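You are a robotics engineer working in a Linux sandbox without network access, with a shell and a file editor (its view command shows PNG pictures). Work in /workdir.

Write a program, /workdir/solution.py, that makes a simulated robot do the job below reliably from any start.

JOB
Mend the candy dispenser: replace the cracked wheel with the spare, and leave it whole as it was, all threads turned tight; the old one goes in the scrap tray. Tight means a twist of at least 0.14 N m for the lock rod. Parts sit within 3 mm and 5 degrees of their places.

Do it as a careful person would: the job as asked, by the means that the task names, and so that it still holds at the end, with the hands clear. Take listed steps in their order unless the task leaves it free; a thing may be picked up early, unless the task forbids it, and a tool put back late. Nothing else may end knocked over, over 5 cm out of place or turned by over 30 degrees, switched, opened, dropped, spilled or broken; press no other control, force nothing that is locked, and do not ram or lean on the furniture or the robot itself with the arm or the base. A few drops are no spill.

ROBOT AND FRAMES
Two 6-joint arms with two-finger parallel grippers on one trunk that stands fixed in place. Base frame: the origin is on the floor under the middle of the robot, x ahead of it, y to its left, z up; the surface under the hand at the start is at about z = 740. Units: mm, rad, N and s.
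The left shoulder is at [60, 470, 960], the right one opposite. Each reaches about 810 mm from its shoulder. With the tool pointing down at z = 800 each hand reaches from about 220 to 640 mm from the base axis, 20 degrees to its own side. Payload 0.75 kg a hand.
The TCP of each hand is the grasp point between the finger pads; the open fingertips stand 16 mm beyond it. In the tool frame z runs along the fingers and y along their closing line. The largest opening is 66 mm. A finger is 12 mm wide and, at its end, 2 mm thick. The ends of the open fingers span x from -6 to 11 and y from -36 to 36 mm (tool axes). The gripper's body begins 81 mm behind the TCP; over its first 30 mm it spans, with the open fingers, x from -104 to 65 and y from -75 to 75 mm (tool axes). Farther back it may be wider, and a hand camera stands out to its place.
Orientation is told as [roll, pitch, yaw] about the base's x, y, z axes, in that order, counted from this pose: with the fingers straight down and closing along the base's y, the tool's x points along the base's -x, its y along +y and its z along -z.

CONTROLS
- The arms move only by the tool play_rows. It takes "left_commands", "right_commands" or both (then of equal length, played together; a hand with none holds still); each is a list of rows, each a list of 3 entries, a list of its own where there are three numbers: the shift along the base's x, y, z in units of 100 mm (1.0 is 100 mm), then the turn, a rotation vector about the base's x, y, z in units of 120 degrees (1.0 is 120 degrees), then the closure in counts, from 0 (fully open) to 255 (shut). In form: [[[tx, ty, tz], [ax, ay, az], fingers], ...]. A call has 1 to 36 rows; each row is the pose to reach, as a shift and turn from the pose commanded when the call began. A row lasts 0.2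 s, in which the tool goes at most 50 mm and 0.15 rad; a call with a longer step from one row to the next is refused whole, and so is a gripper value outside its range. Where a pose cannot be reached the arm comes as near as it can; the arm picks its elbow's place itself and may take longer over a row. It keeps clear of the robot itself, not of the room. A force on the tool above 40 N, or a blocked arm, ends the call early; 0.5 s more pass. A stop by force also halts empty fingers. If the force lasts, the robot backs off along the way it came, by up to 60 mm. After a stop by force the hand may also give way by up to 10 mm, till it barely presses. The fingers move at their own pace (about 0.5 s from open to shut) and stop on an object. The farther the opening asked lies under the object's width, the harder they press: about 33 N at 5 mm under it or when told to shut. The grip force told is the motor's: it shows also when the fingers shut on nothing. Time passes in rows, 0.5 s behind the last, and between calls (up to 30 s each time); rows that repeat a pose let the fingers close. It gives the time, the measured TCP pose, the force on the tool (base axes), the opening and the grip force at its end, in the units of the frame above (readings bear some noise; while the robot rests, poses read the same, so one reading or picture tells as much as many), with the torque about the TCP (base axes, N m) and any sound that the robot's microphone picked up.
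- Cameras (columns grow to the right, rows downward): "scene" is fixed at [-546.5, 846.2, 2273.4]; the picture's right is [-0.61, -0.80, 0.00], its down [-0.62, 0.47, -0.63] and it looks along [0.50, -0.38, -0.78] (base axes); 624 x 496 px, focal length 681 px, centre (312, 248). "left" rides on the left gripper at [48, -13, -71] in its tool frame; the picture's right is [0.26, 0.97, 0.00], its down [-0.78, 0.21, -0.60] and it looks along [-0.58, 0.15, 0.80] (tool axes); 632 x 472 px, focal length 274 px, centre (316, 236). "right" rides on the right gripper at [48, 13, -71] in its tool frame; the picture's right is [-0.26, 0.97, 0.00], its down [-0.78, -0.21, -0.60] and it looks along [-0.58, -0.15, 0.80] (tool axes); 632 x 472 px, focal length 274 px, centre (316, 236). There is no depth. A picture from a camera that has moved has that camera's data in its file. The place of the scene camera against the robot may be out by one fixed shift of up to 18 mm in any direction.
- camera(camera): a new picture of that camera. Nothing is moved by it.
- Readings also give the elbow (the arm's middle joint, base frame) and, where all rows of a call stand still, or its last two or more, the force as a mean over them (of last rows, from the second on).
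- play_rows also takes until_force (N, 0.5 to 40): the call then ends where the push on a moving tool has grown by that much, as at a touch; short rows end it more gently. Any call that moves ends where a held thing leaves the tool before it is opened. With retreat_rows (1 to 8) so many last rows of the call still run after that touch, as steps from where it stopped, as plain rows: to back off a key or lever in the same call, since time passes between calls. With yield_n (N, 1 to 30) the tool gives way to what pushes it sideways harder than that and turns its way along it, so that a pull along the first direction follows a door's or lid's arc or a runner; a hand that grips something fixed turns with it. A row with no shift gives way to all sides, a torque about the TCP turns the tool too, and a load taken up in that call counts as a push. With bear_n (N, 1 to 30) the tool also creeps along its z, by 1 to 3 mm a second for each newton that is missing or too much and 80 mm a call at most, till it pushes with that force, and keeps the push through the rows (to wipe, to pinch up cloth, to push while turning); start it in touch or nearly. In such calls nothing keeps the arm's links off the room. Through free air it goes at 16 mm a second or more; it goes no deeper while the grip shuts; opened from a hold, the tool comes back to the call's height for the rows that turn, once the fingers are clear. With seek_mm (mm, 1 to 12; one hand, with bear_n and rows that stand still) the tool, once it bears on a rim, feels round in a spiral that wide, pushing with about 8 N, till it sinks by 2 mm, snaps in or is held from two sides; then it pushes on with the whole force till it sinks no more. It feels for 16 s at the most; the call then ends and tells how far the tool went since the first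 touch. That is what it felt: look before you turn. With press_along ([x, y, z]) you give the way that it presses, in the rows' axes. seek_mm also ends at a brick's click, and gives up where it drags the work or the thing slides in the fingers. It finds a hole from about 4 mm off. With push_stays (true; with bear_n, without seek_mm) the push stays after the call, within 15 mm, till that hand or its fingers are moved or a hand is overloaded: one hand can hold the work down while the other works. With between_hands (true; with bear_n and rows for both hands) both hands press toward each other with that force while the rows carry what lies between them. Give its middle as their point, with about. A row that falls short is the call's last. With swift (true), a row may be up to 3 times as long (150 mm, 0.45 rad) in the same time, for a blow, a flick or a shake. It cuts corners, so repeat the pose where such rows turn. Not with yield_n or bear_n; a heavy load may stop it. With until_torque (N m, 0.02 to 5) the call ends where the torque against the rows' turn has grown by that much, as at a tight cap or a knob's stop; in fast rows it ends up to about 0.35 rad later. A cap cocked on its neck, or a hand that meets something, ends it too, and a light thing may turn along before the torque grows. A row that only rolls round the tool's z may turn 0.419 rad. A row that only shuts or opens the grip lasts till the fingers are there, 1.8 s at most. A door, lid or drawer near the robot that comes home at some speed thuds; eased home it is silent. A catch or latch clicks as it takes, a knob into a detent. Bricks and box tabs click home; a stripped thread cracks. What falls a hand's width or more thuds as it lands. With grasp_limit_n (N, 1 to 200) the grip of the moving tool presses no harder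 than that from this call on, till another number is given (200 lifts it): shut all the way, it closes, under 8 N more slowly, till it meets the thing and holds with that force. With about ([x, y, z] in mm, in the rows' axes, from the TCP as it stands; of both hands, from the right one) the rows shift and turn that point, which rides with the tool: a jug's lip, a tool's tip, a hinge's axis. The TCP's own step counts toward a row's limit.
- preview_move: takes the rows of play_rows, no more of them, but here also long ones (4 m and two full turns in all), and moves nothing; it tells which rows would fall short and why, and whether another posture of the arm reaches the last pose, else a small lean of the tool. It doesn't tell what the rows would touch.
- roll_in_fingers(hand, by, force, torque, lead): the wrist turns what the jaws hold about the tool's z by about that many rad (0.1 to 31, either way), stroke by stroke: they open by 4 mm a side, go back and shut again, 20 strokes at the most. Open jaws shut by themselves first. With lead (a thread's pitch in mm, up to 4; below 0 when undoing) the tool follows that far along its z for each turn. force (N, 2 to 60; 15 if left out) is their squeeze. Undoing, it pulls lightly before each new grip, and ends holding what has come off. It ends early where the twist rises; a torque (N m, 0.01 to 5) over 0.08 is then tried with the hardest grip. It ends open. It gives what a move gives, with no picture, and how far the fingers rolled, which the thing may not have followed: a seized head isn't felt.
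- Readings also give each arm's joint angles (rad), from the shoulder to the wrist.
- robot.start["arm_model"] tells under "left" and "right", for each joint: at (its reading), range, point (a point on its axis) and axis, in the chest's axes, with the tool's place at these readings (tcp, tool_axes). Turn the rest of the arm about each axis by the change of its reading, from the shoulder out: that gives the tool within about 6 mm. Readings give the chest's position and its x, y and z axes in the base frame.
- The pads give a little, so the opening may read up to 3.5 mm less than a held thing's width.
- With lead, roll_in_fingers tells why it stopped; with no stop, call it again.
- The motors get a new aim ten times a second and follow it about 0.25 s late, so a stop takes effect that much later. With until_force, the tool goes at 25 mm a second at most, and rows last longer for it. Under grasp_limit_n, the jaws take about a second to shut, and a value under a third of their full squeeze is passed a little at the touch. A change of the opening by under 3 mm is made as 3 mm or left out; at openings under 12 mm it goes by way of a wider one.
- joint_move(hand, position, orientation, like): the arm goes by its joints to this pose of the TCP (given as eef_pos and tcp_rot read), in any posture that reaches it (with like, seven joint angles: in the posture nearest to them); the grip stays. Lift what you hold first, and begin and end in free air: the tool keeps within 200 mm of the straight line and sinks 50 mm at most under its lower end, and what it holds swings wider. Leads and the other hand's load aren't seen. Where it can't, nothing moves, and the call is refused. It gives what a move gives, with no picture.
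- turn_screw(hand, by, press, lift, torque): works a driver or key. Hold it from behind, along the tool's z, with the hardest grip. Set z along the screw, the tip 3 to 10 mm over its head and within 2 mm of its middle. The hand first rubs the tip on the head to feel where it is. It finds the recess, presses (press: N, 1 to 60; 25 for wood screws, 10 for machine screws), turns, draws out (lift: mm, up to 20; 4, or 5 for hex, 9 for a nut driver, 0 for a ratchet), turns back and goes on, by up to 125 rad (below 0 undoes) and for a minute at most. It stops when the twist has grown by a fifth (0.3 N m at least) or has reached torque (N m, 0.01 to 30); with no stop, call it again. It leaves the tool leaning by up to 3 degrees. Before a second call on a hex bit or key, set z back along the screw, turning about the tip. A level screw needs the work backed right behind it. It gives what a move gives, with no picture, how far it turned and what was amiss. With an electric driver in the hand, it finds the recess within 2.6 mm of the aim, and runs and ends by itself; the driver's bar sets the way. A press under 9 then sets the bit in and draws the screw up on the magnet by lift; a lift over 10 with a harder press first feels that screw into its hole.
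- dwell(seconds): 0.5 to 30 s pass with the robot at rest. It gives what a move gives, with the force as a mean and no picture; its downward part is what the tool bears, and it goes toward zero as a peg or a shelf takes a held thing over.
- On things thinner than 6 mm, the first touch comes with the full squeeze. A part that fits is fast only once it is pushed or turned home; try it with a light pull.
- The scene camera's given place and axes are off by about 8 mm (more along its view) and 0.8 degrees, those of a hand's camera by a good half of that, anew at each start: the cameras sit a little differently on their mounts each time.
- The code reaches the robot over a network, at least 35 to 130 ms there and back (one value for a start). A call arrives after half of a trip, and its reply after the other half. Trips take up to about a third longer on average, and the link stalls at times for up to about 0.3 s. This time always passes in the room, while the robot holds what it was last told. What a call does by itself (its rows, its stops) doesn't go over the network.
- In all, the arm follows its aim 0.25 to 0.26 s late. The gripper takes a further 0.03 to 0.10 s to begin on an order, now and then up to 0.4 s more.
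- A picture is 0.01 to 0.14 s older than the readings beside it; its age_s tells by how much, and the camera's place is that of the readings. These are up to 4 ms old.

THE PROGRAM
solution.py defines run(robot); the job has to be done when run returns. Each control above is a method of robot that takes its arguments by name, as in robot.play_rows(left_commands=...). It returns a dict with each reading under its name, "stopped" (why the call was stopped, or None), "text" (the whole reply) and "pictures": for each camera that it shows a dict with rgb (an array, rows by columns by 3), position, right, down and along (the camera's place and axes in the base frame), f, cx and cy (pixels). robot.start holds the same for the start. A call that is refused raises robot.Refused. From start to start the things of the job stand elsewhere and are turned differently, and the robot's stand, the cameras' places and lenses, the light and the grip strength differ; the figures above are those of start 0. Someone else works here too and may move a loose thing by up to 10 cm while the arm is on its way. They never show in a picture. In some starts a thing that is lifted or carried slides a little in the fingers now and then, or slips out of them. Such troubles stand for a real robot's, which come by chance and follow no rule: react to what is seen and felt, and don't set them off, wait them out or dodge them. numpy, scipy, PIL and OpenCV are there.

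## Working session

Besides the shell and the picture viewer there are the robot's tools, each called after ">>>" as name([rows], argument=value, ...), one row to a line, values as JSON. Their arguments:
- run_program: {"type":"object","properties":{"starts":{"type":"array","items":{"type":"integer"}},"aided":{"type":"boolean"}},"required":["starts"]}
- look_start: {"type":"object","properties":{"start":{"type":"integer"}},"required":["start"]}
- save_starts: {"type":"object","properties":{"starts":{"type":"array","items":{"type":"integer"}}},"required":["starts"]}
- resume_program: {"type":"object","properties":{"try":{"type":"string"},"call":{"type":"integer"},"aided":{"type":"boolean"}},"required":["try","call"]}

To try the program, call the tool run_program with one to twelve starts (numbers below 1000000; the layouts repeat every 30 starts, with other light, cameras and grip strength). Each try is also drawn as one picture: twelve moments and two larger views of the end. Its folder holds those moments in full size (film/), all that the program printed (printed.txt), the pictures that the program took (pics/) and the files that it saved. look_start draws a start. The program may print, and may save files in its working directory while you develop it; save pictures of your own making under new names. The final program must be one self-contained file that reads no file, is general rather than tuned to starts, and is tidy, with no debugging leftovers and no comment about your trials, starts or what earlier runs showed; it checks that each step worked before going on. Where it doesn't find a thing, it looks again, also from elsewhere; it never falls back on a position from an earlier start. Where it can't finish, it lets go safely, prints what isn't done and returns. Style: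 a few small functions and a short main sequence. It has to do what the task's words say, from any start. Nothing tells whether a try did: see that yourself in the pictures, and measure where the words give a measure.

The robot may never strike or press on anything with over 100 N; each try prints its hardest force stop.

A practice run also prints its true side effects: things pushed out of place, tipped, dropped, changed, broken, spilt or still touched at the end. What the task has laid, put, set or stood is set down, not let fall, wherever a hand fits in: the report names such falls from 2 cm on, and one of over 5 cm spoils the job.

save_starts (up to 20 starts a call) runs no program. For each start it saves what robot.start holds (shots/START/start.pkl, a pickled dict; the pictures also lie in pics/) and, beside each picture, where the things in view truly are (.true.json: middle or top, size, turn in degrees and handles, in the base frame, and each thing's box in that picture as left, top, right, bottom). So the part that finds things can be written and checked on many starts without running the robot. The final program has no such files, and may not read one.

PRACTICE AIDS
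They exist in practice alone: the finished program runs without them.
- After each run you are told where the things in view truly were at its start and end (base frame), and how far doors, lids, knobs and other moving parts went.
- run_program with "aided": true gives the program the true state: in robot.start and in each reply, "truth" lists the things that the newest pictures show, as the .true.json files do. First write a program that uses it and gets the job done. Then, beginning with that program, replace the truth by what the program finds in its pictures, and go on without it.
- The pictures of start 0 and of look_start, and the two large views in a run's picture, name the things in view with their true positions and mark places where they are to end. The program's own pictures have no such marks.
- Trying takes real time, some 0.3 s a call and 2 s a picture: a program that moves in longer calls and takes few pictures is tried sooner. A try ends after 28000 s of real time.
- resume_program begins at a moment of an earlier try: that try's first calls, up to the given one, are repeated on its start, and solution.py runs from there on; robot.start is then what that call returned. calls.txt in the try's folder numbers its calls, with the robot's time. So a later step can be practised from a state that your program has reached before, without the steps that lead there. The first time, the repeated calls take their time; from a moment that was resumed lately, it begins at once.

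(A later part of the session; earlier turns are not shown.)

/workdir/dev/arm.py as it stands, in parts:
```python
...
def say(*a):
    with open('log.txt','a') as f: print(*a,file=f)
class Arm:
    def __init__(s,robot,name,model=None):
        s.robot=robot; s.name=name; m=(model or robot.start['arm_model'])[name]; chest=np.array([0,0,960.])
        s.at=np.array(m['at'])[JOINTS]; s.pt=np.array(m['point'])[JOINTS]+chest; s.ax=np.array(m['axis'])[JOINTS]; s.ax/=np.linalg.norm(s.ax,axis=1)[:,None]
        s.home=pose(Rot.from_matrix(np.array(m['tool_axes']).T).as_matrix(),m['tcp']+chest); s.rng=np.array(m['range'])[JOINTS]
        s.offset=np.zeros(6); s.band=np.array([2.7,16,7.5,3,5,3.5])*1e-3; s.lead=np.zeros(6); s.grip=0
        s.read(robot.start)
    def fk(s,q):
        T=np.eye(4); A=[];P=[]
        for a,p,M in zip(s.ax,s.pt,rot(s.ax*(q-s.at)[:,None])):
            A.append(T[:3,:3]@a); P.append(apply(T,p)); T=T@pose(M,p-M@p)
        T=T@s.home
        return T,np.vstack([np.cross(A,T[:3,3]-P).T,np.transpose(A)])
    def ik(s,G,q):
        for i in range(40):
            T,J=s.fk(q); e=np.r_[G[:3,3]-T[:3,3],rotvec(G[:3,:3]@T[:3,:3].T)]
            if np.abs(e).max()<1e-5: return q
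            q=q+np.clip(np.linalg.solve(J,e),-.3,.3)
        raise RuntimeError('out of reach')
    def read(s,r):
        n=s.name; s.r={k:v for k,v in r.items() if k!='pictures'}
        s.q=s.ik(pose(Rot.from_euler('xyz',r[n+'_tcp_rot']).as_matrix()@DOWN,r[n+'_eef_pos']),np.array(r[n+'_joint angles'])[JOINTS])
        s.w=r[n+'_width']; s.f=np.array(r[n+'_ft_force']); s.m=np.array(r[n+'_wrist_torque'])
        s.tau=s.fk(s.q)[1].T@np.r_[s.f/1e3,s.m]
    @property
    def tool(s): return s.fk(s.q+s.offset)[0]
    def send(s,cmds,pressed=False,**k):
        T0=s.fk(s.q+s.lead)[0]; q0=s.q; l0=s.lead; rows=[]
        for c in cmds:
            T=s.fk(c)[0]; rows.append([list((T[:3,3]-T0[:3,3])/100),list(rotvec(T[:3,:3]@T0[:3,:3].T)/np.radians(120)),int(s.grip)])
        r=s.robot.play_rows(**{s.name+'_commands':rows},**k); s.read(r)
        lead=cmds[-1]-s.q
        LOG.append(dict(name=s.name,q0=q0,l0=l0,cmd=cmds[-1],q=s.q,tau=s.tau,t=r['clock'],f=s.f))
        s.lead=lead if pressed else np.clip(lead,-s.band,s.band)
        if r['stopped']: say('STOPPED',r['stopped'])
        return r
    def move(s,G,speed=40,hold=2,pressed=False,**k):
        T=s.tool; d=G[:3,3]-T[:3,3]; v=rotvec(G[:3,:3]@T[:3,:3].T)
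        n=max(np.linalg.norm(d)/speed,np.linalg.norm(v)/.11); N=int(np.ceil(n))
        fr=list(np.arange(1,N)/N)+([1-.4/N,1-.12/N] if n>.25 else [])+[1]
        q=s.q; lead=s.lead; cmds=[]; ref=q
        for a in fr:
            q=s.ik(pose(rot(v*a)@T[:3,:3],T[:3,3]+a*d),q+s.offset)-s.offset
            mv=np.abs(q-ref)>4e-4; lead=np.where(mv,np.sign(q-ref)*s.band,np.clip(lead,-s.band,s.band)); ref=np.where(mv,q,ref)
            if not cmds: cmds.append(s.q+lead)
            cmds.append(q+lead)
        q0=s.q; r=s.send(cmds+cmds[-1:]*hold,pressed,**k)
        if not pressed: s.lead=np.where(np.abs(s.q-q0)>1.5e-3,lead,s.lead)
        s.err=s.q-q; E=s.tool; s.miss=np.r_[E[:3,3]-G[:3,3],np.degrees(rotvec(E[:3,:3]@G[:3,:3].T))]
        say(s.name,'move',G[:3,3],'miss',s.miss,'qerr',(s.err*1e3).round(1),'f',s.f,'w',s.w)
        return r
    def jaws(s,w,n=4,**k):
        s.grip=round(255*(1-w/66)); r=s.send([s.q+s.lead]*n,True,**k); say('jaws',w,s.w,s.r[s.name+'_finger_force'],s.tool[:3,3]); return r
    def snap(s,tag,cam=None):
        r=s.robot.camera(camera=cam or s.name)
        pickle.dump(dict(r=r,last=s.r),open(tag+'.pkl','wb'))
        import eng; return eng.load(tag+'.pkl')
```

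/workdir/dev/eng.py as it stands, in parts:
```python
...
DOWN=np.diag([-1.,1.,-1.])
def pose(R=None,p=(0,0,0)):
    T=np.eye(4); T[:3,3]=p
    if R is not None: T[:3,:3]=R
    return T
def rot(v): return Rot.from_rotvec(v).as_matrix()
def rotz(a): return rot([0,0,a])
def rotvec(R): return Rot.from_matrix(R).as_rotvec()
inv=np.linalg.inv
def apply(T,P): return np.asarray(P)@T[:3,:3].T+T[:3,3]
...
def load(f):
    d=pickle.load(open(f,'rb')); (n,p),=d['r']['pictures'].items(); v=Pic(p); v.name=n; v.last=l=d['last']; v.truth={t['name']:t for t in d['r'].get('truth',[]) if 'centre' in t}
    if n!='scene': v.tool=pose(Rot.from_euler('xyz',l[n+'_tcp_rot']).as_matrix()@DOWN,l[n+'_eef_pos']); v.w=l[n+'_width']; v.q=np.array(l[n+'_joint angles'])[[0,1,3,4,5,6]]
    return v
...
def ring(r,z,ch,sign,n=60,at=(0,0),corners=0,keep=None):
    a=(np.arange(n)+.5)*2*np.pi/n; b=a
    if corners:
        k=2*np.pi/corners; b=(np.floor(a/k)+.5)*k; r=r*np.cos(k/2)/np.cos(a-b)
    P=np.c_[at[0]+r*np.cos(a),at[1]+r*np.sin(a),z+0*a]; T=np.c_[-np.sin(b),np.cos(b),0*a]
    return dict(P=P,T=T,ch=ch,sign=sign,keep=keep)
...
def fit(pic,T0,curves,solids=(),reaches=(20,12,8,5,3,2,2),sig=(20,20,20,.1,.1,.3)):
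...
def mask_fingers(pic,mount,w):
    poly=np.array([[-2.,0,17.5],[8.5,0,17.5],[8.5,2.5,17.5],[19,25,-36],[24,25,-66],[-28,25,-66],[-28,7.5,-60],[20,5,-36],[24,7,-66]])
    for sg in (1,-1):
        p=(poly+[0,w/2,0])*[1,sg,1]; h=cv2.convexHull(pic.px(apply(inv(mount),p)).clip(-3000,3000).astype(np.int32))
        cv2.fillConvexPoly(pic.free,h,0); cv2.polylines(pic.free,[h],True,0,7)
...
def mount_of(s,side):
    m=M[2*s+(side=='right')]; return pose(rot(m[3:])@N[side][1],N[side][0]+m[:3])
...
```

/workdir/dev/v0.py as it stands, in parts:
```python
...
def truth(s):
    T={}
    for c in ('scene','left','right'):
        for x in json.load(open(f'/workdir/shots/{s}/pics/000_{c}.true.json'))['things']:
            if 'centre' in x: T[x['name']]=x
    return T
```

```bash
cd /workdir
python3 - <<'E'
s=open('/workdir/dev/arm.py').read()
s=s.replace("s.band=np.array([2.7,16,7.5,3,5,3.5])*1e-3;","s.rub=np.array([1.6,16,5.5,0,3,0])*1e-3; s.P=np.diag(np.radians([.01,.6,.8,2,2,3])**2); s.lastobs=None;")
s=s.replace("    @property\n    def tool","""    @property
    def band(s):
        r=np.linalg.norm((s.fk(s.q)[0][:3,3]-s.pt[1])[:2]); return s.rub*[1,(r+200)/520,1,1,1,1]
    def learn(s,X,z,tag):
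        T,J=s.fk(s.q+s.offset); W=T@X; Jp=J[:3]+np.cross(J[3:].T,W[:3,3]-T[:3,3]).T
        H=np.vstack([Jp[2],J[3:5]]); e=np.array([z-W[2,3],W[1,2],-W[0,2]]); sd=[.8,.004,.004]
        if s.lastobs and s.lastobs[0]==tag:
            T0,J0=s.fk(s.lastobs[1]+s.offset); W0=T0@s.lastobs[2]; Jq=J0[:3]+np.cross(J0[3:].T,W0[:3,3]-T0[:3,3]).T
            H=np.vstack([H,(Jp-Jq)[:2]]); e=np.r_[e,(W0-W)[:2,3]]; sd+=[.8,.8]
        s.P=s.P+np.diag(np.radians([0,.05,.05,.1,.1,.02])**2)
        K=s.P@H.T@inv(H@s.P@H.T+np.diag(np.square(sd))); s.offset=s.offset+K@e; s.P=s.P-K@H@s.P; s.lastobs=(tag,s.q,X)
        say('learn',e,np.degrees(s.offset)); return s.tool@X
    @property
    def tool""")
s=s.replace("        r=s.robot.play_rows","""        if max(np.linalg.norm(r[1]) for r in rows)<.009/np.radians(120): rows=[[r[0],[0,0,0],r[2]] for r in rows]
        r=s.robot.play_rows""")
s=s.replace("        n=max(np.linalg.norm(d)/speed","        if np.linalg.norm(v)<.012: v=v*0\n        n=max(np.linalg.norm(d)/speed")
s=s.replace("mv=np.abs(q-ref)>4e-4","mv=np.abs(q-ref)>np.array([.5,1.5,1,1,1.5,1])*1e-3")
s=s.replace("q0=s.q; r=s.send(cmds","q0=s.q; l0=s.lead; r=s.send(cmds")
s=s.replace("        s.err=s.q-q;","""        if not pressed and n<2 and np.linalg.norm(d)<80:
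            flip=(lead*l0<0)&(np.abs(s.q-q0)>3e-3); s.rub=s.rub+flip*np.array([0,.25,.12,0,0,0])*np.sign(lead)*(q-s.q)
        s.err=s.q-q;""")
s=s.replace("'f',s.f,'w',s.w)","'f',s.f,'w',s.w,(s.rub[1:3]*1e3).round(1))")
open('/workdir/dev/arm.py','w').write(s)
E
cat > dev/ex.py <<'E'
from arm import *
import eng
from eng import *
LID=([ring(55,178,'red',1,120,keep='near'),ring(55,180.2,'red',1,120,keep='far'),ring(16.7,200,'red',-1,48,corners=8,keep='near'),ring(16.7,215,'red',-1,48,corners=8,keep='far')],[])
WHEEL=([ring(39,7,'white',1,90,keep='far'),ring(12,22,'lum',1,40),ring(3.45,22,'lum',-1,20)]+[ring(9.1,7,'white',-1,30,at=25.5*np.array([np.cos(a),np.sin(a)])) for a in np.radians([0,120,240])],[(12,7,22)])
cnt=[0]
def yaw_of(T): return np.arctan2(T[1,0],T[0,0])
def hand(p,yaw,lean=0): return pose(rotz(yaw)@rot([0,-lean,0])@DOWN,p)
def tr(A,names=('base','rod','lid','globe','disc','wheel','spare'),cam=None):
    p=A.snap('p%02d'%cnt[0],cam); cnt[0]+=1
    say('pic',cnt[0]-1,*[f"{n.split()[-1]} {[int(x) for x in t['centre']]} y{t['yaw']:.0f} t{t['tilt']}" for n,t in p.truth.items() if n.split()[-1] in names]); 
    pickle.dump((A.tool,A.mount),open('p%02d.T'%(cnt[0]-1),'wb')); return p
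def see(A,W,model,tag,first=False):
    p=tr(A,()); mask_fingers(p,A.mount,A.w); T=inv(A.tool@A.mount)@W
    if first: T,_=fit(p,T,model[0][:2],model[1],(35,25,15,8),sig=(20,20,20,.01,.01,.01))
    T,info=fit(p,T,*model,(12,8,5,3,2,2)); W=A.learn(A.mount@T,740,tag); say('see',tag,W[:3,3],np.degrees(rotvec(W[:3,:3])),round(info['share'],2)); return W
def dump(tag,**k):
    pickle.dump({a:({x:y for x,y in b.__dict__.items() if x!='robot'} if isinstance(b,Arm) else b) for a,b in k.items()},open('/workdir/dev/state_%s.pkl'%tag if 0 else 'state_%s.pkl'%tag,'wb')); say('DUMP',tag)
def restore(robot,f):
    d=pickle.load(open(f,'rb'))
    for k in 'LR':
        A=Arm.__new__(Arm); A.__dict__=d[k]; A.robot=robot; d[k]=A
    return d
E
cat > solution.py <<'E'
import sys; sys.path.insert(0,'/workdir/dev')
from ex import *
def run(robot):
    L=Arm(robot,'left'); R=Arm(robot,'right'); L.mount=mount_of(0,'left'); R.mount=mount_of(0,'right')
    R.move(hand([330,-330,1050],0))
    W=pose(rotz(np.radians(-29)),[302,212,740]); az=np.arctan2(212-470,302-60)
    L.move(hand([270,250,1040],az)); W=see(L,W,LID,'lid',True)
    y=yaw_of(W)+np.pi/8; y+=np.round((az-y)/(np.pi/4))*np.pi/4
    for z in (280,255,245):
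        L.move(hand(apply(W,[0,0,z]),y)); W=see(L,W,LID,'lid')
    for z in (235,226,219.5):
        L.move(hand(apply(W,[0,0,z]),y),speed=8)
    W=see(L,W,LID,'lid')
    dump('a',L=L,R=R,W=W,y=y)
    L.jaws(40); L.jaws(0); tr(L)
    for i in range(4):
        r=robot.roll_in_fingers(hand='left',by=-6.28,force=20,torque=0.5,lead=-2); L.read(r); say([l for l in r['text'].split('\n') if not l.startswith(('right','chest','left_'))],r['stopped'],L.tool[:3,3],L.w,L.q); tr(L)
        if L.w<33: break
E
```

```text
(no output)
```

>>> run_program(starts=[0], aided=true)

```text
start 0: the program ran to its end; ended at 298 s after 24 calls; force stops 0; side effects: none; picture: runs/009_start0/film.png
truly, at the start (base frame, mm): candy dispenser base middle [297.0, 203.0, 802.0], turned -29.0 degrees; spare middle [267.0, -77.0, 751.0], turned 164.0 degrees; brush disc middle [302.0, 212.0, 843.0], turned -29.0 degrees; candy dispenser globe middle [302.0, 212.0, 876.0], turned -29.0 degrees; candy dispenser lid middle [302.0, 212.0, 926.0], turned -29.0 degrees; lock rod middle [302.0, 212.0, 908.0], turned -29.0 degrees; cracked wheel middle [302.0, 212.0, 821.0], turned -29.0 degrees; scrap tray top [462.0, -177.0, 744.0], turned -106.0 degrees; leaflet middle [561.0, 453.0, 873.0], turned -74.0 degrees; scrap tray middle [462.0, -177.0, 753.0], turned -106.0 degrees
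truly, at the end (base frame, mm): candy dispenser base middle [296.0, 201.0, 802.0], turned -27.0 degrees; spare middle [267.0, -77.0, 751.0], turned 164.0 degrees; brush disc middle [300.0, 211.0, 843.0], turned -27.0 degrees; candy dispenser globe middle [300.0, 211.0, 876.0], turned -17.0 degrees; candy dispenser lid middle [300.0, 212.0, 926.0], turned 14.0 degrees; lock rod middle [300.0, 211.0, 908.0], turned 133.0 degrees; scrap tray top [462.0, -177.0, 744.0], turned -106.0 degrees; leaflet middle [561.0, 453.0, 873.0], turned -74.0 degrees; scrap tray middle [462.0, -177.0, 753.0], turned -106.0 degrees
```

```bash
cd /workdir; cat runs/009_start0/log.txt | tr -s ' '; cat runs/009_start0/calls.txt | tail -14 | tr '\n' ';'
```

```text
right move [ 330. -330. 1050.] miss [-2.4 -1.3 9.3 0.92 0.11 -0.17] qerr [-10.2 -13.7 -17.1 15.2 25.4 -7.6] f [11.1 6.6 5. ] w 65.9 [16. 5.5]
left move [ 270. 250. 1040.] miss [-0.5 0.6 1.3 -0.27 0.62 0.25] qerr [-7.4 -0.2 -4.1 11. 8.4 -3.9] f [ 8.2 -7.5 4.4] w 65.9 [16. 5.5]
pic 0
learn [-2.41 0.03 0.04] [ 0. -0.07 -0.11 0.64 3.16 0.07]
see lid [290.93 209.75 740.58] [ -0.02 -0.05 -30.16] 1.0
left move [ 290.71 209.91 1020.58] miss [-0.77 0.37 -4.93 0.5 0.37 -0.03] qerr [ 1.5 6.8 8.6 -0.9 -4.6 1.2] f [-7.1 9. -3.8] w 65.9 [14.3 6.5]
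pic 1
learn [-0.58 0. 0. -1.07 -0.53] [-0. 0.03 -0.16 0.67 3.18 1.02]
see lid [291.8 210.28 740.22] [ -0.04 -0.08 -29.44] 1.0
left move [291.51 210.53 995.22] miss [ 0.47 -0.72 1.41 0.01 -0.21 0.3 ] qerr [ 2. 0.2 -5. -2.9 2.5 7.8] f [ 0.6 -1.5 5.7] w 65.9 [14.3 7.1]
pic 2
learn [-0.31 0. 0. 0.04 -0.18] [-0. 0.06 -0.17 0.68 3.17 1.02]
see lid [291.71 210.42 740.16] [ 0.01 -0.02 -29.43] 1.0
left move [291.64 210.4 985.16] miss [-0.4 1.03 -0.78 0.02 -0.2 0.34] qerr [-1.1 -2.6 5.8 -0.1 -3.2 -0.6] f [ 1. -1.2 6.8] w 65.9 [14.3 7.1]
pic 3
learn [-0.09 0. 0. -0.19 0.33] [-0. 0.06 -0.16 0.7 3.23 1.04]
see lid [291.45 210.39 740.01] [ -0.03 -0.1 -29.29] 0.96
left move [291.09 210.61 975.01] miss [-0.61 0.48 0.49 0.06 -0.14 0.26] qerr [ 0.5 -2.9 1.7 -0.1 1.1 -1.1] f [ 1.5 -1.3 5. ] w 65.9 [14.3 7.1]
left move [291.11 210.6 966.01] miss [-0.49 0.1 -0.09 0.16 -0.08 0.28] qerr [ 1.1 0.1 0.2 -0.4 1.7 1.5] f [-0.2 -0.1 3.4] w 65.9 [14.3 7.1]
left move [291.12 210.59 959.51] miss [ 0.52 -0.79 -0.22 0.07 -0.15 0.29] qerr [ 0.3 1.9 -1.6 0.1 -2.3 0.6] f [ 0.2 -1.8 5.6] w 65.9 [14.3 7.1]
pic 4
learn [-0.29 0. 0.01 -0.83 0.42] [-0. 0.08 -0.14 0.75 3.31 1.07]
see lid [291.43 210.39 740.08] [ -0.02 -0.22 -29.12] 0.91
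DUMP a
jaws 40 40.1 0.0 [290.74 210.41 957.15]
jaws 0 30.4 32.8 [290.74 210.41 957.15]
pic 5 base [297, 203, 802] y-29 t0 spare [267, -77, 751] y164 t0 disc [302, 212, 843] y-29 t0 globe [302, 212, 876] y-29 t0 lid [302, 212, 926] y-29 t0 rod [302, 212, 908] y-29 t0 wheel [302, 212, 821] y-29 t0
['clock: 82.8', 'fingers rolled: -2.897', 'strokes: 4', 'stopped: it turns too hard, or the strokes slip, at about 0.22 N m'] it turns too hard, or the strokes slip, at about 0.22 N m [296.51 213.28 953.38] 65.9 [0.82 0.04 1.89 0. 1.17 1.4 ]
pic 6 base [297, 203, 802] y-29 t0 spare [267, -77, 751] y164 t0 disc [302, 212, 843] y-29 t0 globe [302, 211, 876] y-27 t0 lid [302, 211, 926] y48 t0 rod [302, 212, 908] y129 t0 wheel [302, 212, 821] y-29 t0
['clock: 146.7', 'fingers rolled: -3.875', 'strokes: 3'] None [292.45 210.82 943.42] 65.9 [0.82 0.04 1.92 0.02 1.13 2.59]
pic 7 base [297, 202, 802] y-29 t0 spare [267, -77, 751] y164 t0 disc [302, 212, 843] y-29 t0 globe [303, 212, 876] y-22 t0 lid [303, 212, 926] y-104 t0 rod [302, 212, 908] y130 t0 wheel [302, 211, 821] y-29 t0
['clock: 222.8', 'fingers rolled: -5.201', 'strokes: 4'] None [296.88 207.98 945.87] 65.5 [0.81 0.06 1.89 0.04 1.15 2.5 ]
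pic 8 base [297, 202, 802] y-29 t0 spare [267, -77, 751] y164 t0 disc [303, 211, 843] y-29 t0 globe [302, 212, 876] y-21 t0 lid [302, 212, 926] y-173 t0 rod [302, 212, 908] y130 t0 wheel [302, 211, 821] y-29 t0
['clock: 297.8', 'fingers rolled: -3.351', 'strokes: 4'] None [294.95 205.03 943.74] 65.9 [0.81 0.07 1.89 0.06 1.15 3.06]
pic 9 base [296, 201, 802] y-27 t0 spare [267, -77, 751] y164 t0 disc [300, 211, 843] y-27 t0 globe [300, 211, 876] y-17 t0 lid [300, 212, 926] y14 t0 rod [300, 211, 908] y133 t0 wheel [300, 210, 821] y-27 t0
11 16.5 s play_rows;12 18.3 s play_rows;13 18.4 s camera;14 20.0 s play_rows;15 21.6 s play_rows;16 21.7 s camera;17 82.8 s roll_in_fingers;18 83.1 s camera;19 146.7 s roll_in_fingers;20 146.8 s camera;21 222.8 s roll_in_fingers;22 222.8 s camera;23 297.8 s roll_in_fingers;24 297.8 s camera;
```

```bash
cd /workdir
cat > solution.py <<'E'
import sys; sys.path.insert(0,'/workdir/dev')
from ex import *
def run(robot):
    A=Arm(robot,'right')
    r=robot.joint_move(hand='right',position=[380,-400,950],orientation=[0,0,0.2]); A.read(r); say(r['text'].split('\n')[0],A.tool[:3,3],r['right_tcp_rot'],r['stopped'])
    say(robot.preview_move(right_commands=[[[0,0,0.1],[0,0,0],0],[[5,0,0.1],[0,0,0],0]]))
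    C=hand([380,-400,950],.2); rec=[]; rng=np.random.default_rng(1)
    def go(G,g=0,tag=''):
        nonlocal C
        d=G[:3,3]-C[:3,3]; v=rotvec(G[:3,:3]@C[:3,:3].T); n=int(max(1,np.ceil(np.linalg.norm(v)/.14),np.ceil(np.linalg.norm(d)/10)))
        r=robot.play_rows(right_commands=[[list(d*i/n/100),list(v*i/n/np.radians(120)),g] for i in list(range(1,n+1))+[n]*2]); A.read(r); C=G
        rec.append((tag,G,A.tool,A.q,A.ik(G,A.q)))
    for y in (.2,1.2,-1.5):
        go(hand([380,-400,950],y))
        for i in range(25):
            G=hand([380,-400,950],y); G[:3,:3]=rot(rng.uniform(-.02,.02,3))@G[:3,:3]; go(G,0,'r')
    for z,g in [(980,0),(950,0),(940,0),(940,0),(940,100),(940,200),(940,0),(970,0),(980,0),(980,100),(980,200),(980,0)]:
        go(hand([380,-400,z],.2),g,'z'); say(z,g,A.tool[:3,3],(rec[-1][4]-A.q)*1e3)
    pickle.dump(rec,open('log.pkl','wb'))
E
```

```text
(no output)
```

>>> run_program(starts=[0], aided=true)

```text
start 0: the program ran to its end; ended at 119 s after 92 calls; force stops 0; side effects: none; picture: runs/010_start0/film.png
truly, at the start (base frame, mm): candy dispenser base middle [297.0, 203.0, 802.0], turned -29.0 degrees; spare middle [267.0, -77.0, 751.0], turned 164.0 degrees; brush disc middle [302.0, 212.0, 843.0], turned -29.0 degrees; candy dispenser globe middle [302.0, 212.0, 876.0], turned -29.0 degrees; candy dispenser lid middle [302.0, 212.0, 926.0], turned -29.0 degrees; lock rod middle [302.0, 212.0, 908.0], turned -29.0 degrees; cracked wheel middle [302.0, 212.0, 821.0], turned -29.0 degrees; scrap tray top [462.0, -177.0, 744.0], turned -106.0 degrees; leaflet middle [561.0, 453.0, 873.0], turned -74.0 degrees; scrap tray middle [462.0, -177.0, 753.0], turned -106.0 degrees
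truly, at the end (base frame, mm): candy dispenser base middle [297.0, 203.0, 802.0], turned -29.0 degrees; spare middle [267.0, -77.0, 751.0], turned 164.0 degrees; brush disc middle [302.0, 212.0, 843.0], turned -29.0 degrees; candy dispenser globe middle [302.0, 212.0, 876.0], turned -29.0 degrees; candy dispenser lid middle [302.0, 212.0, 926.0], turned -29.0 degrees; lock rod middle [302.0, 212.0, 908.0], turned -29.0 degrees; scrap tray top [462.0, -177.0, 744.0], turned -106.0 degrees; scrap tray middle [462.0, -177.0, 753.0], turned -106.0 degrees; leaflet middle [561.0, 453.0, 873.0], turned -74.0 degrees
```

```bash
cd /workdir; cat runs/010_start0/log.txt | tr -s ' ' | cut -c1-700; cd dev; cat > t9.py <<'E'
from ex import *
rec=[r for r in pickle.load(open('../runs/010_start0/log.pkl','rb')) if r[0]=='r']
az=np.arctan2(70,320); Z=rotz(az)
def hyp(R):
    yield 'none',R
    for nm,B in (('tool',np.eye(3)),('rel',DOWN)):
        X=R@B
        for dec in (2,):
            yield nm+' rv',rot(np.round(rotvec(X),dec))@B
            yield nm+' quat',Rot.from_quat(np.round(Rot.from_matrix(X).as_quat(),dec)).as_matrix()@B
            yield nm+' eul',Rot.from_euler('xyz',np.round(Rot.from_matrix(X).as_euler('xyz'),dec)).as_matrix()@B
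res={}
for r in rec:
    for k,R in hyp(r[1][:3,:3]): res.setdefault(k,[]).append(rotvec(r[2][:3,:3]@R.T)@Z*1e3)
for k,v in res.items(): v=np.array(v).reshape(3,25,3); print(k,*v.mean(1).round(1),'sd',*v.std(1).round(1))
for r in rec[:25]:
    B=hand([0,0,0],.2)[:3,:3]; print((rotvec(r[1][:3,:3]@B.T)*1e3).round(),(rotvec(r[2][:3,:3]@B.T)*1e3).round(),((r[4]-r[3])*1e3).round(1))
E
python3 t9.py
```

```text
clock: 2.4 [ 378.7 -398.6 939.8] [0.0, 0.037, 0.196] None
{'stopped': None, 'text': 'right hand would fall short: row 2 (row 2: joint 3 at its end (1 is at the shoulder); short by 254.0 mm and 0.0 rad; no clear posture reaches the last pose from here)', 'right hand would fall short': 'row 2 (row 2: joint 3 at its end (1 is at the shoulder); short by 254.0 mm and 0.0 rad; no clear posture reaches the last pose from here)', 'truth': [{'name': 'candy dispenser base', 'centre': [297.0, 203.0, 802.0], 'size': [132.0, 153.0, 124.0], 'yaw': -29.0, 'tilt': 0, 'foot_top_z': [740.0, 864.0]}, {'name': 'spare', 'centre': [267.0, -77.0, 751.0], 'size': [78.0, 78.0, 22.0], 'yaw': 164.0, 'tilt': 0, 'foot_top_z': [740.0, 762.0]}, {'name': 'brush disc', 'centre': [
980 0 [ 378.5 -400.8 966.4] [ 2.4 -32.41 -10.59 -1.68 5.02 -0.11]
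950 0 [ 379.3 -400.2 950.5] [ 1.44 -1.45 3.49 -2.28 -9. -0.73]
940 0 [ 378.6 -400.1 941. ] [ 0.68 1.34 2.02 -2.31 -10.33 -1.4 ]
940 0 [ 378.6 -400.1 941. ] [ 0.68 1.34 2.02 -2.31 -10.33 -1.4 ]
940 100 [ 378.7 -399.7 940.9] [-3.52 1.81 1.1 3.14 -7.98 -7.76]
940 200 [ 378. -399.3 939.8] [-3.32 0.96 -1.9 -0.17 -6.06 -6.25]
940 0 [ 378. -399.5 939.8] [-1.49 1.12 -2.09 -2.35 -5.99 -5.55]
970 0 [ 377.2 -401.5 955. ] [ 4.32 -33.52 -14.52 -2.83 6.08 0.23]
980 0 [ 377.1 -401.4 965.9] [ 3.94 -29.5 -15.81 -2.78 5.35 -0.25]
980 100 [ 377.3 -401.6 966.5] [ 3.45 -30.64 -12.43 -0.71 1.07 -0.34]
980 200 [ 377.2 -401.5 966.5] [ 3.1 -30.4 -12.71 -0.72 1.11 -0.69]
980 0 [ 377.2 -401.6 967. ] [ 3.44 -31.07 -10.22 -0.79 -2.7 -1.33]
none [-0.5 29.3 -0.1] [-0.6 27.6 -1.4] [ 0.5 25.3 -0.2] sd [2.5 5.3 3. ] [4.  5.2 2.3] [2.9 6.1 2.7]
tool rv [-0.2 28.3  0.2] [-0.7 28.  -1.9] [ 0.3 24.8  0. ] sd [3.5 6.4 3.2] [4.  5.8 2.9] [4.  5.7 2.9]
tool quat [-0.9 28.9 -1.4] [-0.9 27.8  0.3] [ 1.2 25.4 -0.5] sd [7.7 9.1 6.3] [7.6 6.1 6.3] [6.  9.  6.2]
tool eul [-0.9 29.7 -0.2] [-0.9 28.  -1.4] [ 0.1 24.1 -0. ] sd [3.3 6.1 4.5] [4.9 5.8 4.8] [4.5 5.9 3.1]
rel rv [-0.8 29.6  0.1] [-1.  26.9 -2.3] [ 0.  24.7  0. ] sd [3.2 5.4 4.4] [4.1 6.5 4.4] [4.4 6.1 3.8]
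rel quat [-0.9 28.9 -1.4] [-0.9 27.8  0.3] [ 1.2 25.4 -0.5] sd [7.7 9.1 6.3] [7.6 6.1 6.3] [6.  9.  6.2]
rel eul [-0.6 29.7  0.1] [-1.  27.8 -2.2] [ 0.2 25.  -0. ] sd [4.1 6.2 4.4] [4.2 6.  4.4] [4.4 6.3 3.8]
[  0.  18. -14.] [ -7.  45. -10.] [ -3.6 -21.  -10.8   1.3   4.4   0.2]
[18. -8. -3.] [ 9. 28.  1.] [ -3.2 -35.2   4.5   2.   -6.2   0.1]
[13. -4.  2.] [ 9. 28.  1.] [  0.6 -29.6  -4.5  -2.3   1.9   0.6]
[-19.  10.   2.] [-23.  33.   1.] [  1.3 -17.   -9.7  -1.1   3.4   1.2]
[-7. 12. -8.] [-14.  35.  -6.] [ -2.1 -16.9  -9.2   2.1   1.6  -1. ]
[ -2. -15.  -4.] [-9. 22. -6.] [  0.7 -32.9  -0.2  -0.6  -3.9  -1.2]
[-12. -10.  10.] [-16.  18.   4.] [  2.8 -27.   -6.4  -2.1   5.5  -2.5]
[-9. -1. 19.] [-15.  28.  20.] [ -0.2 -22.4  -9.1   0.3   1.8   0.4]
[18.  9.  2.] [ 7. 35.  2.] [ -6.4 -20.2 -10.6   6.    3.   -8.2]
[ -9. -14.  19.] [-10.  24.  16.] [  6.4 -29.3   0.3  -7.2  -8.3   6.4]
[  1. -15.   5.] [-7. 18. 13.] [  1.4 -29.9  -1.2   0.3  -3.1   9.3]
[11.  5. 17.] [ 3. 32. 13.] [ -0.7 -20.  -14.1   2.    5.4  -5.1]
[-18.   1.  -2.] [-25.  27.  -3.] [  1.  -19.3  -8.5   0.5   1.5  -0.5]
[-18.   6.  14.] [-23.  27.  13.] [ -0.4 -16.1 -10.3   0.8   4.6  -1.8]
[  4. -10.  14.] [-7. 20. 13.] [ -5.  -28.1  -0.4   4.9  -2.7  -7.5]
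[ 0.  0. 10.] [-5. 25. 13.] [ -1.1 -21.2  -8.6   0.4   4.2   1.7]
[-14.  13.   7.] [-17.  30.   4.] [  0.3 -11.7 -12.3  -0.6   6.4  -2.8]
[ 11. -12.  12.] [ 3. 18. 13.] [ -0.5 -30.4   0.9   1.9  -1.9  -0.3]
[-12. -17.  14.] [-15.  15.  13.] [  3.9 -30.7   1.3  -4.2  -2.4   4.2]
[14. 15. -1.] [ 9. 36. -3.] [ -0.6 -13.9 -12.3   1.    5.1  -2.9]
[ -9. -20.   6.] [-15.  16.   4.] [  2.2 -32.3   3.8  -2.7  -8.    1.4]
[ 9. 13. -9.] [ 1. 37. -6.] [ -4.4 -14.7 -12.1   2.9   2.2  -2.7]
[-11.   6.  12.] [-18.  34.   9.] [ -0.  -17.5  -8.8   0.6  -2.9  -3.4]
[ 19. -14.  -1.] [ 6. 20.  1.] [ -4.7 -32.3   1.    5.6  -4.1  -5.1]
[16. -3.  4.] [ 9. 28.  3.] [ -1.8 -24.8  -6.2   0.8  -1.1  -2.6]
```

```bash
cd /workdir
python3 - <<'E'
s=open('/workdir/dev/arm.py').read()
s=s.replace("T0=s.fk(s.q+s.lead)[0]; q0=s.q; l0=s.lead; rows=[]","T0=s.C; q0=s.q; l0=s.lead; rows=[]; sag=s.ik(s.C,s.q)-s.q-s.lead")
s=s.replace("T=s.fk(c)[0]; rows","T=s.fk(c+sag)[0]; rows")
s=s.replace("        lead=cmds[-1]-s.q\n","        s.C=pose(rot(np.array(rows[-1][1])*np.radians(120))@T0[:3,:3],T[:3,3]); lead=cmds[-1]-s.q\n")
s=s.replace("    def jaws(","""    def jump(s,G):
        r=s.robot.joint_move(hand=s.name,position=list(G[:3,3]),orientation=list(Rot.from_matrix(G[:3,:3]@DOWN).as_euler('xyz'))); s.read(r); s.C=G; s.lead=np.zeros(6); say('jump',s.tool[:3,3],r['stopped'])
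    def twist(s,a,step=.3,hold=1,**k):
        n=int(np.ceil(abs(a)/step)); c=s.q+s.lead; l=s.lead
        r=s.send([c+np.eye(6)[5]*a*i/n for i in list(range(1,n+1))+[n]*hold],True,**k); say('twist',round(a,2),s.tool[:3,3],'q5',round(s.q[5],3),'lead',(s.lead*1e3).round(),'mz',s.m[2],'w',s.w); return r
    def jaws(""")
open('/workdir/dev/arm.py','w').write(s)
E
cat > solution.py <<'E'
import sys; sys.path.insert(0,'/workdir/dev')
from ex import *
def run(robot):
    L=Arm(robot,'left'); R=Arm(robot,'right'); L.mount=mount_of(0,'left'); R.mount=mount_of(0,'right')
    R.jump(hand([330,-330,1050],0))
    W=pose(rotz(np.radians(-29)),[302,212,740]); az=np.arctan2(212-470,302-60)
    L.jump(hand([270,250,1050],az)); W=see(L,W,LID,'lid',True)
    y=yaw_of(W)+np.pi/8; y+=np.round((az-y)/(np.pi/4))*np.pi/4-np.pi/2
    for z in (280,255,245):
        L.move(hand(apply(W,[0,0,z]),y)); W=see(L,W,LID,'lid')
    L.jaws(44)
    for z in (235,228,222):
        L.move(hand(apply(W,[0,0,z]),y),speed=8)
    dump('a',L=L,R=R,W=W,y=y)
    for i in range(7):
        L.jaws(0,3); L.twist(-.15,.05); L.twist(-np.pi+.15); L.jaws(44,3); tr(L,('base','rod','lid','globe')); L.twist(np.pi,.4)
        dump('b%d'%i,L=L,R=R,W=W,y=y)
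E
```

```text
(no output)
```

>>> run_program(starts=[0], aided=true)

```text
start 0: the program ran to its end; ended at 85 s after 55 calls; force stops 0; side effects: sm rod is still touched; picture: runs/011_start0/film.png
truly, at the start (base frame, mm): candy dispenser base middle [297.0, 203.0, 802.0], turned -29.0 degrees; spare middle [267.0, -77.0, 751.0], turned 164.0 degrees; brush disc middle [302.0, 212.0, 843.0], turned -29.0 degrees; candy dispenser globe middle [302.0, 212.0, 876.0], turned -29.0 degrees; candy dispenser lid middle [302.0, 212.0, 926.0], turned -29.0 degrees; lock rod middle [302.0, 212.0, 908.0], turned -29.0 degrees; cracked wheel middle [302.0, 212.0, 821.0], turned -29.0 degrees; scrap tray top [462.0, -177.0, 744.0], turned -106.0 degrees; leaflet middle [561.0, 453.0, 873.0], turned -74.0 degrees; scrap tray middle [462.0, -177.0, 753.0], turned -106.0 degrees
truly, at the end (base frame, mm): candy dispenser base middle [315.0, 197.0, 808.0], turned 180.0 degrees; spare middle [267.0, -77.0, 751.0], turned 164.0 degrees; brush disc middle [321.0, 186.0, 848.0], turned -180.0 degrees; candy dispenser globe middle [326.0, 186.0, 881.0], turned -180.0 degrees; candy dispenser lid middle [331.0, 185.0, 931.0], turned 168.0 degrees; lock rod middle [329.0, 184.0, 913.0], turned 180.0 degrees; cracked wheel middle [318.0, 186.0, 827.0], turned 179.0 degrees; scrap tray top [462.0, -177.0, 744.0], turned -106.0 degrees; scrap tray middle [462.0, -177.0, 753.0], turned -106.0 degrees; leaflet middle [561.0, 453.0, 873.0], turned -74.0 degrees
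```

```bash
cd /workdir; cat runs/011_start0/log.txt | tr -s ' ' | grep -v '^learn'; cat runs/011_start0/calls.txt | tail -3 | tr '\n' ';'
```

```text
jump [ 331.5 -328.5 1041.1] None
jump [ 272.9 249.4 1042.2] None
pic 0
see lid [290.13 210.15 740.66] [ -0.02 -0.05 -30.65] 1.0
left move [ 289.92 210.33 1020.66] miss [-3.29 0.97 0.96 -0.03 -0.23 -0.2 ] qerr [ 6.8 -11.8 10.4 -2.7 -1.6 3.7] f [-7. 9.4 -5.8] w 65.9 [16. 5.5]
pic 1
see lid [291.41 210.81 740.37] [ -0.03 0.19 -31.28] 1.0
left move [292.23 210.7 995.37] miss [ 1.24 -0.54 -0.02 -0.22 -0.28 -0.29] qerr [-1. 0.1 -0. -1.1 -6.1 -5.9] f [-0.4 0.1 3.5] w 65.9 [16. 5.5]
pic 2
see lid [292.17 210.69 740.08] [ -0.04 0.11 -31.5 ] 0.99
left move [292.66 210.75 985.08] miss [ 0.38 -0.23 0.42 -0.16 -0.34 -0.34] qerr [-0.3 1.6 -3.4 -0.2 2.8 0. ] f [ 1.5 -1.6 5.9] w 65.9 [16. 5.5]
pic 3
see lid [292.48 210.49 740.09] [ -0.06 0.1 -31.43] 0.97
jaws 44 44.1 0.0 [293.4 210.44 984.9 ]
left move [292.95 210.63 975.09] miss [-0.42 0.71 -0.48 0.04 -0.27 -0.36] qerr [-0.3 -0.8 2.7 -0.3 0.1 -0. ] f [ 1.4 -0.3 4.8] w 44.1 [16. 5.5]
left move [292.93 210.63 968.09] miss [-0.69 -0.28 0.82 -0.03 -0.18 -0.36] qerr [ 0.9 -1.5 -1. 2. 2.7 0.4] f [ 2.2 -0.9 5.6] w 44.1 [16. 5.5]
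left move [292.92 210.62 962.09] miss [-0.47 -0.77 0.11 -0.02 -0.18 -0.35] qerr [ 2.5 0.7 -1.3 -0.1 0.6 2.7] f [ 1. -1.7 6.2] w 44.1 [16. 5.5]
DUMP a
jaws 0 30.6 33.3 [292.57 209.97 962. ]
twist -0.15 [292.83 210.32 961.7 ] q5 -1.744 lead [ 2. 17. 3. -3. -0. -56.] mz 0.77 w 30.8
twist -2.99 [291.87 210.17 961.61] q5 -3.054 lead [ -3. 18. 2. 1. -1. -1739.] mz 0.18 w 29.6
jaws 44 43.5 0.1 [292.27 209.76 961.69]
pic 4 base [282, 216, 802] y-63 t0 globe [291, 221, 876] y-62 t0 lid [291, 221, 926] y-61 t0 rod [292, 220, 908] y-63 t0
twist 3.14 [294.3 213.09 961.4 ] q5 0.058 lead [ 8. 20. -1. 2. 0. -1709.] mz -0.13 w 43.3
DUMP b0
jaws 0 0.0 25.9 [292.41 211.59 961.01]
twist -0.15 [291.6 210.79 960.91] q5 -0.076 lead [ 4. 20. -3. -10. 3. -1724.] mz 0.01 w 0.0
twist -2.99 [295.24 213.83 960.31] q5 -3.056 lead [ 6. 18. -2. 11. 2. -1736.] mz 0.01 w 0.0
jaws 44 43.5 0.1 [295.66 214.05 960.77]
pic 5 base [281, 204, 811] y-70 t13 globe [281, 194, 885] y-69 t13 lid [273, 186, 934] y-69 t13 rod [275, 190, 916] y-70 t13
twist 3.14 [292.73 210.62 958.78] q5 0.064 lead [ 2. 16. -5. -3. 11. -1715.] mz 0.02 w 44.3
DUMP b1
jaws 0 31.7 32.7 [294.63 212.22 958.78]
twist -0.15 [295.21 213.4 958.6 ] q5 -0.07 lead [ 8. 16. -5. 5. 9. -1731.] mz 0.2 w 31.0
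STOPPED stopped in row 8 (left hand): the held thing left the tool; the commanded pose is now the measured one
twist -2.99 [299.05 213.44 960.79] q5 -2.226 lead [ 8. 16. 2. 20. 11. -2567.] mz 0.07 w 0.0
jaws 44 43.3 0.0 [302.41 216.1 961.47]
pic 6 base [291, 199, 806] y-109 t5 globe [295, 192, 880] y-110 t5 lid [292, 189, 930] y-118 t5 rod [294, 190, 912] y-109 t5
twist 3.14 [290.21 208.91 963.04] q5 0.875 lead [ 8. 1. 27. -29. -40. -2526.] mz -0.24 w 44.1
DUMP b2
jaws 0 10.1 33.0 [290.8 207.59 963.67]
STOPPED stopped in row 4 (left hand): the held thing left the tool; the commanded pose is now the measured one
twist -0.15 [289.34 205.94 963.87] q5 0.743 lead [ 2. 2. 30. -33. -35. -2544.] mz -0.08 w 0.0
twist -2.99 [293.53 211.05 963.92] q5 -2.19 lead [ -17. 10. 20. 37. -26. -2602.] mz -0.01 w 0.0
jaws 44 43.3 0.0 [294.03 209.95 969.31]
pic 7 base [297, 194, 810] y-110 t9 globe [310, 178, 883] y-111 t9 lid [311, 171, 932] y-119 t9 rod [310, 175, 914] y-110 t9
twist 3.14 [289.32 205.31 964.83] q5 0.892 lead [ 4. 4. 30. -39. -34. -2543.] mz -0.02 w 44.5
DUMP b3
jaws 0 30.0 32.8 [290.72 204.81 964.97]
twist -0.15 [289.23 206.53 964.78] q5 0.765 lead [ 4. 4. 30. -34. -39. -2566.] mz 0.18 w 30.0
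STOPPED stopped in row 10 (left hand): the held thing left the tool; the commanded pose is now the measured one
twist -2.99 [299.33 209.55 966.23] q5 -1.869 lead [ -13. 8. 30. 47. -16. -2923.] mz 0.01 w 0.0
jaws 44 43.5 0.1 [298.22 209.44 966.25]
pic 8 base [299, 205, 802] y174 t0 globe [299, 194, 876] y176 t0 lid [299, 195, 926] y165 t0 rod [298, 194, 908] y174 t0
twist 3.14 [295.59 205.18 973.88] q5 1.19 lead [ 21. 4. 61. -46. -58. -2841.] mz -0.18 w 42.8
DUMP b4
jaws 0 0.0 25.6 [295.19 206.37 971.89]
twist -0.15 [295.48 207.16 971.83] q5 1.058 lead [ 23. 4. 55. -44. -57. -2859.] mz 0.02 w 0.0
twist -2.99 [302.49 208.91 964.77] q5 -1.87 lead [ -7. -4. 40. 46. -18. -2922.] mz 0.0 w 0.0
jaws 44 43.3 0.0 [301.9 210.82 968.23]
pic 9 base [303, 199, 803] y177 t1 globe [303, 189, 877] y177 t1 lid [303, 187, 927] y165 t1 rod [303, 186, 909] y177 t1
twist 3.14 [295.38 205.96 972.97] q5 1.184 lead [ 22. 6. 56. -47. -54. -2835.] mz -0.22 w 43.1
DUMP b5
jaws 0 0.0 26.1 [298.25 207.82 972.12]
twist -0.15 [298.15 208.53 969.82] q5 1.054 lead [ 29. -1. 54. -39. -51. -2855.] mz 0.02 w 0.0
twist -2.99 [302.49 208.71 964.5 ] q5 -1.868 lead [ -7. -6. 42. 46. -20. -2924.] mz 0.06 w 0.0
jaws 44 43.3 0.0 [300.79 209.61 967.58]
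pic 10 base [308, 194, 806] y179 t4 globe [309, 176, 879] y180 t4 lid [308, 173, 929] y168 t4 rod [307, 175, 911] y179 t5
twist 3.14 [294.37 204.26 972.54] q5 1.186 lead [ 21. 0. 62. -54. -59. -2836.] mz -0.21 w 43.5
DUMP b6
53 82.7 s play_rows;54 82.8 s camera;55 85.2 s play_rows;
```

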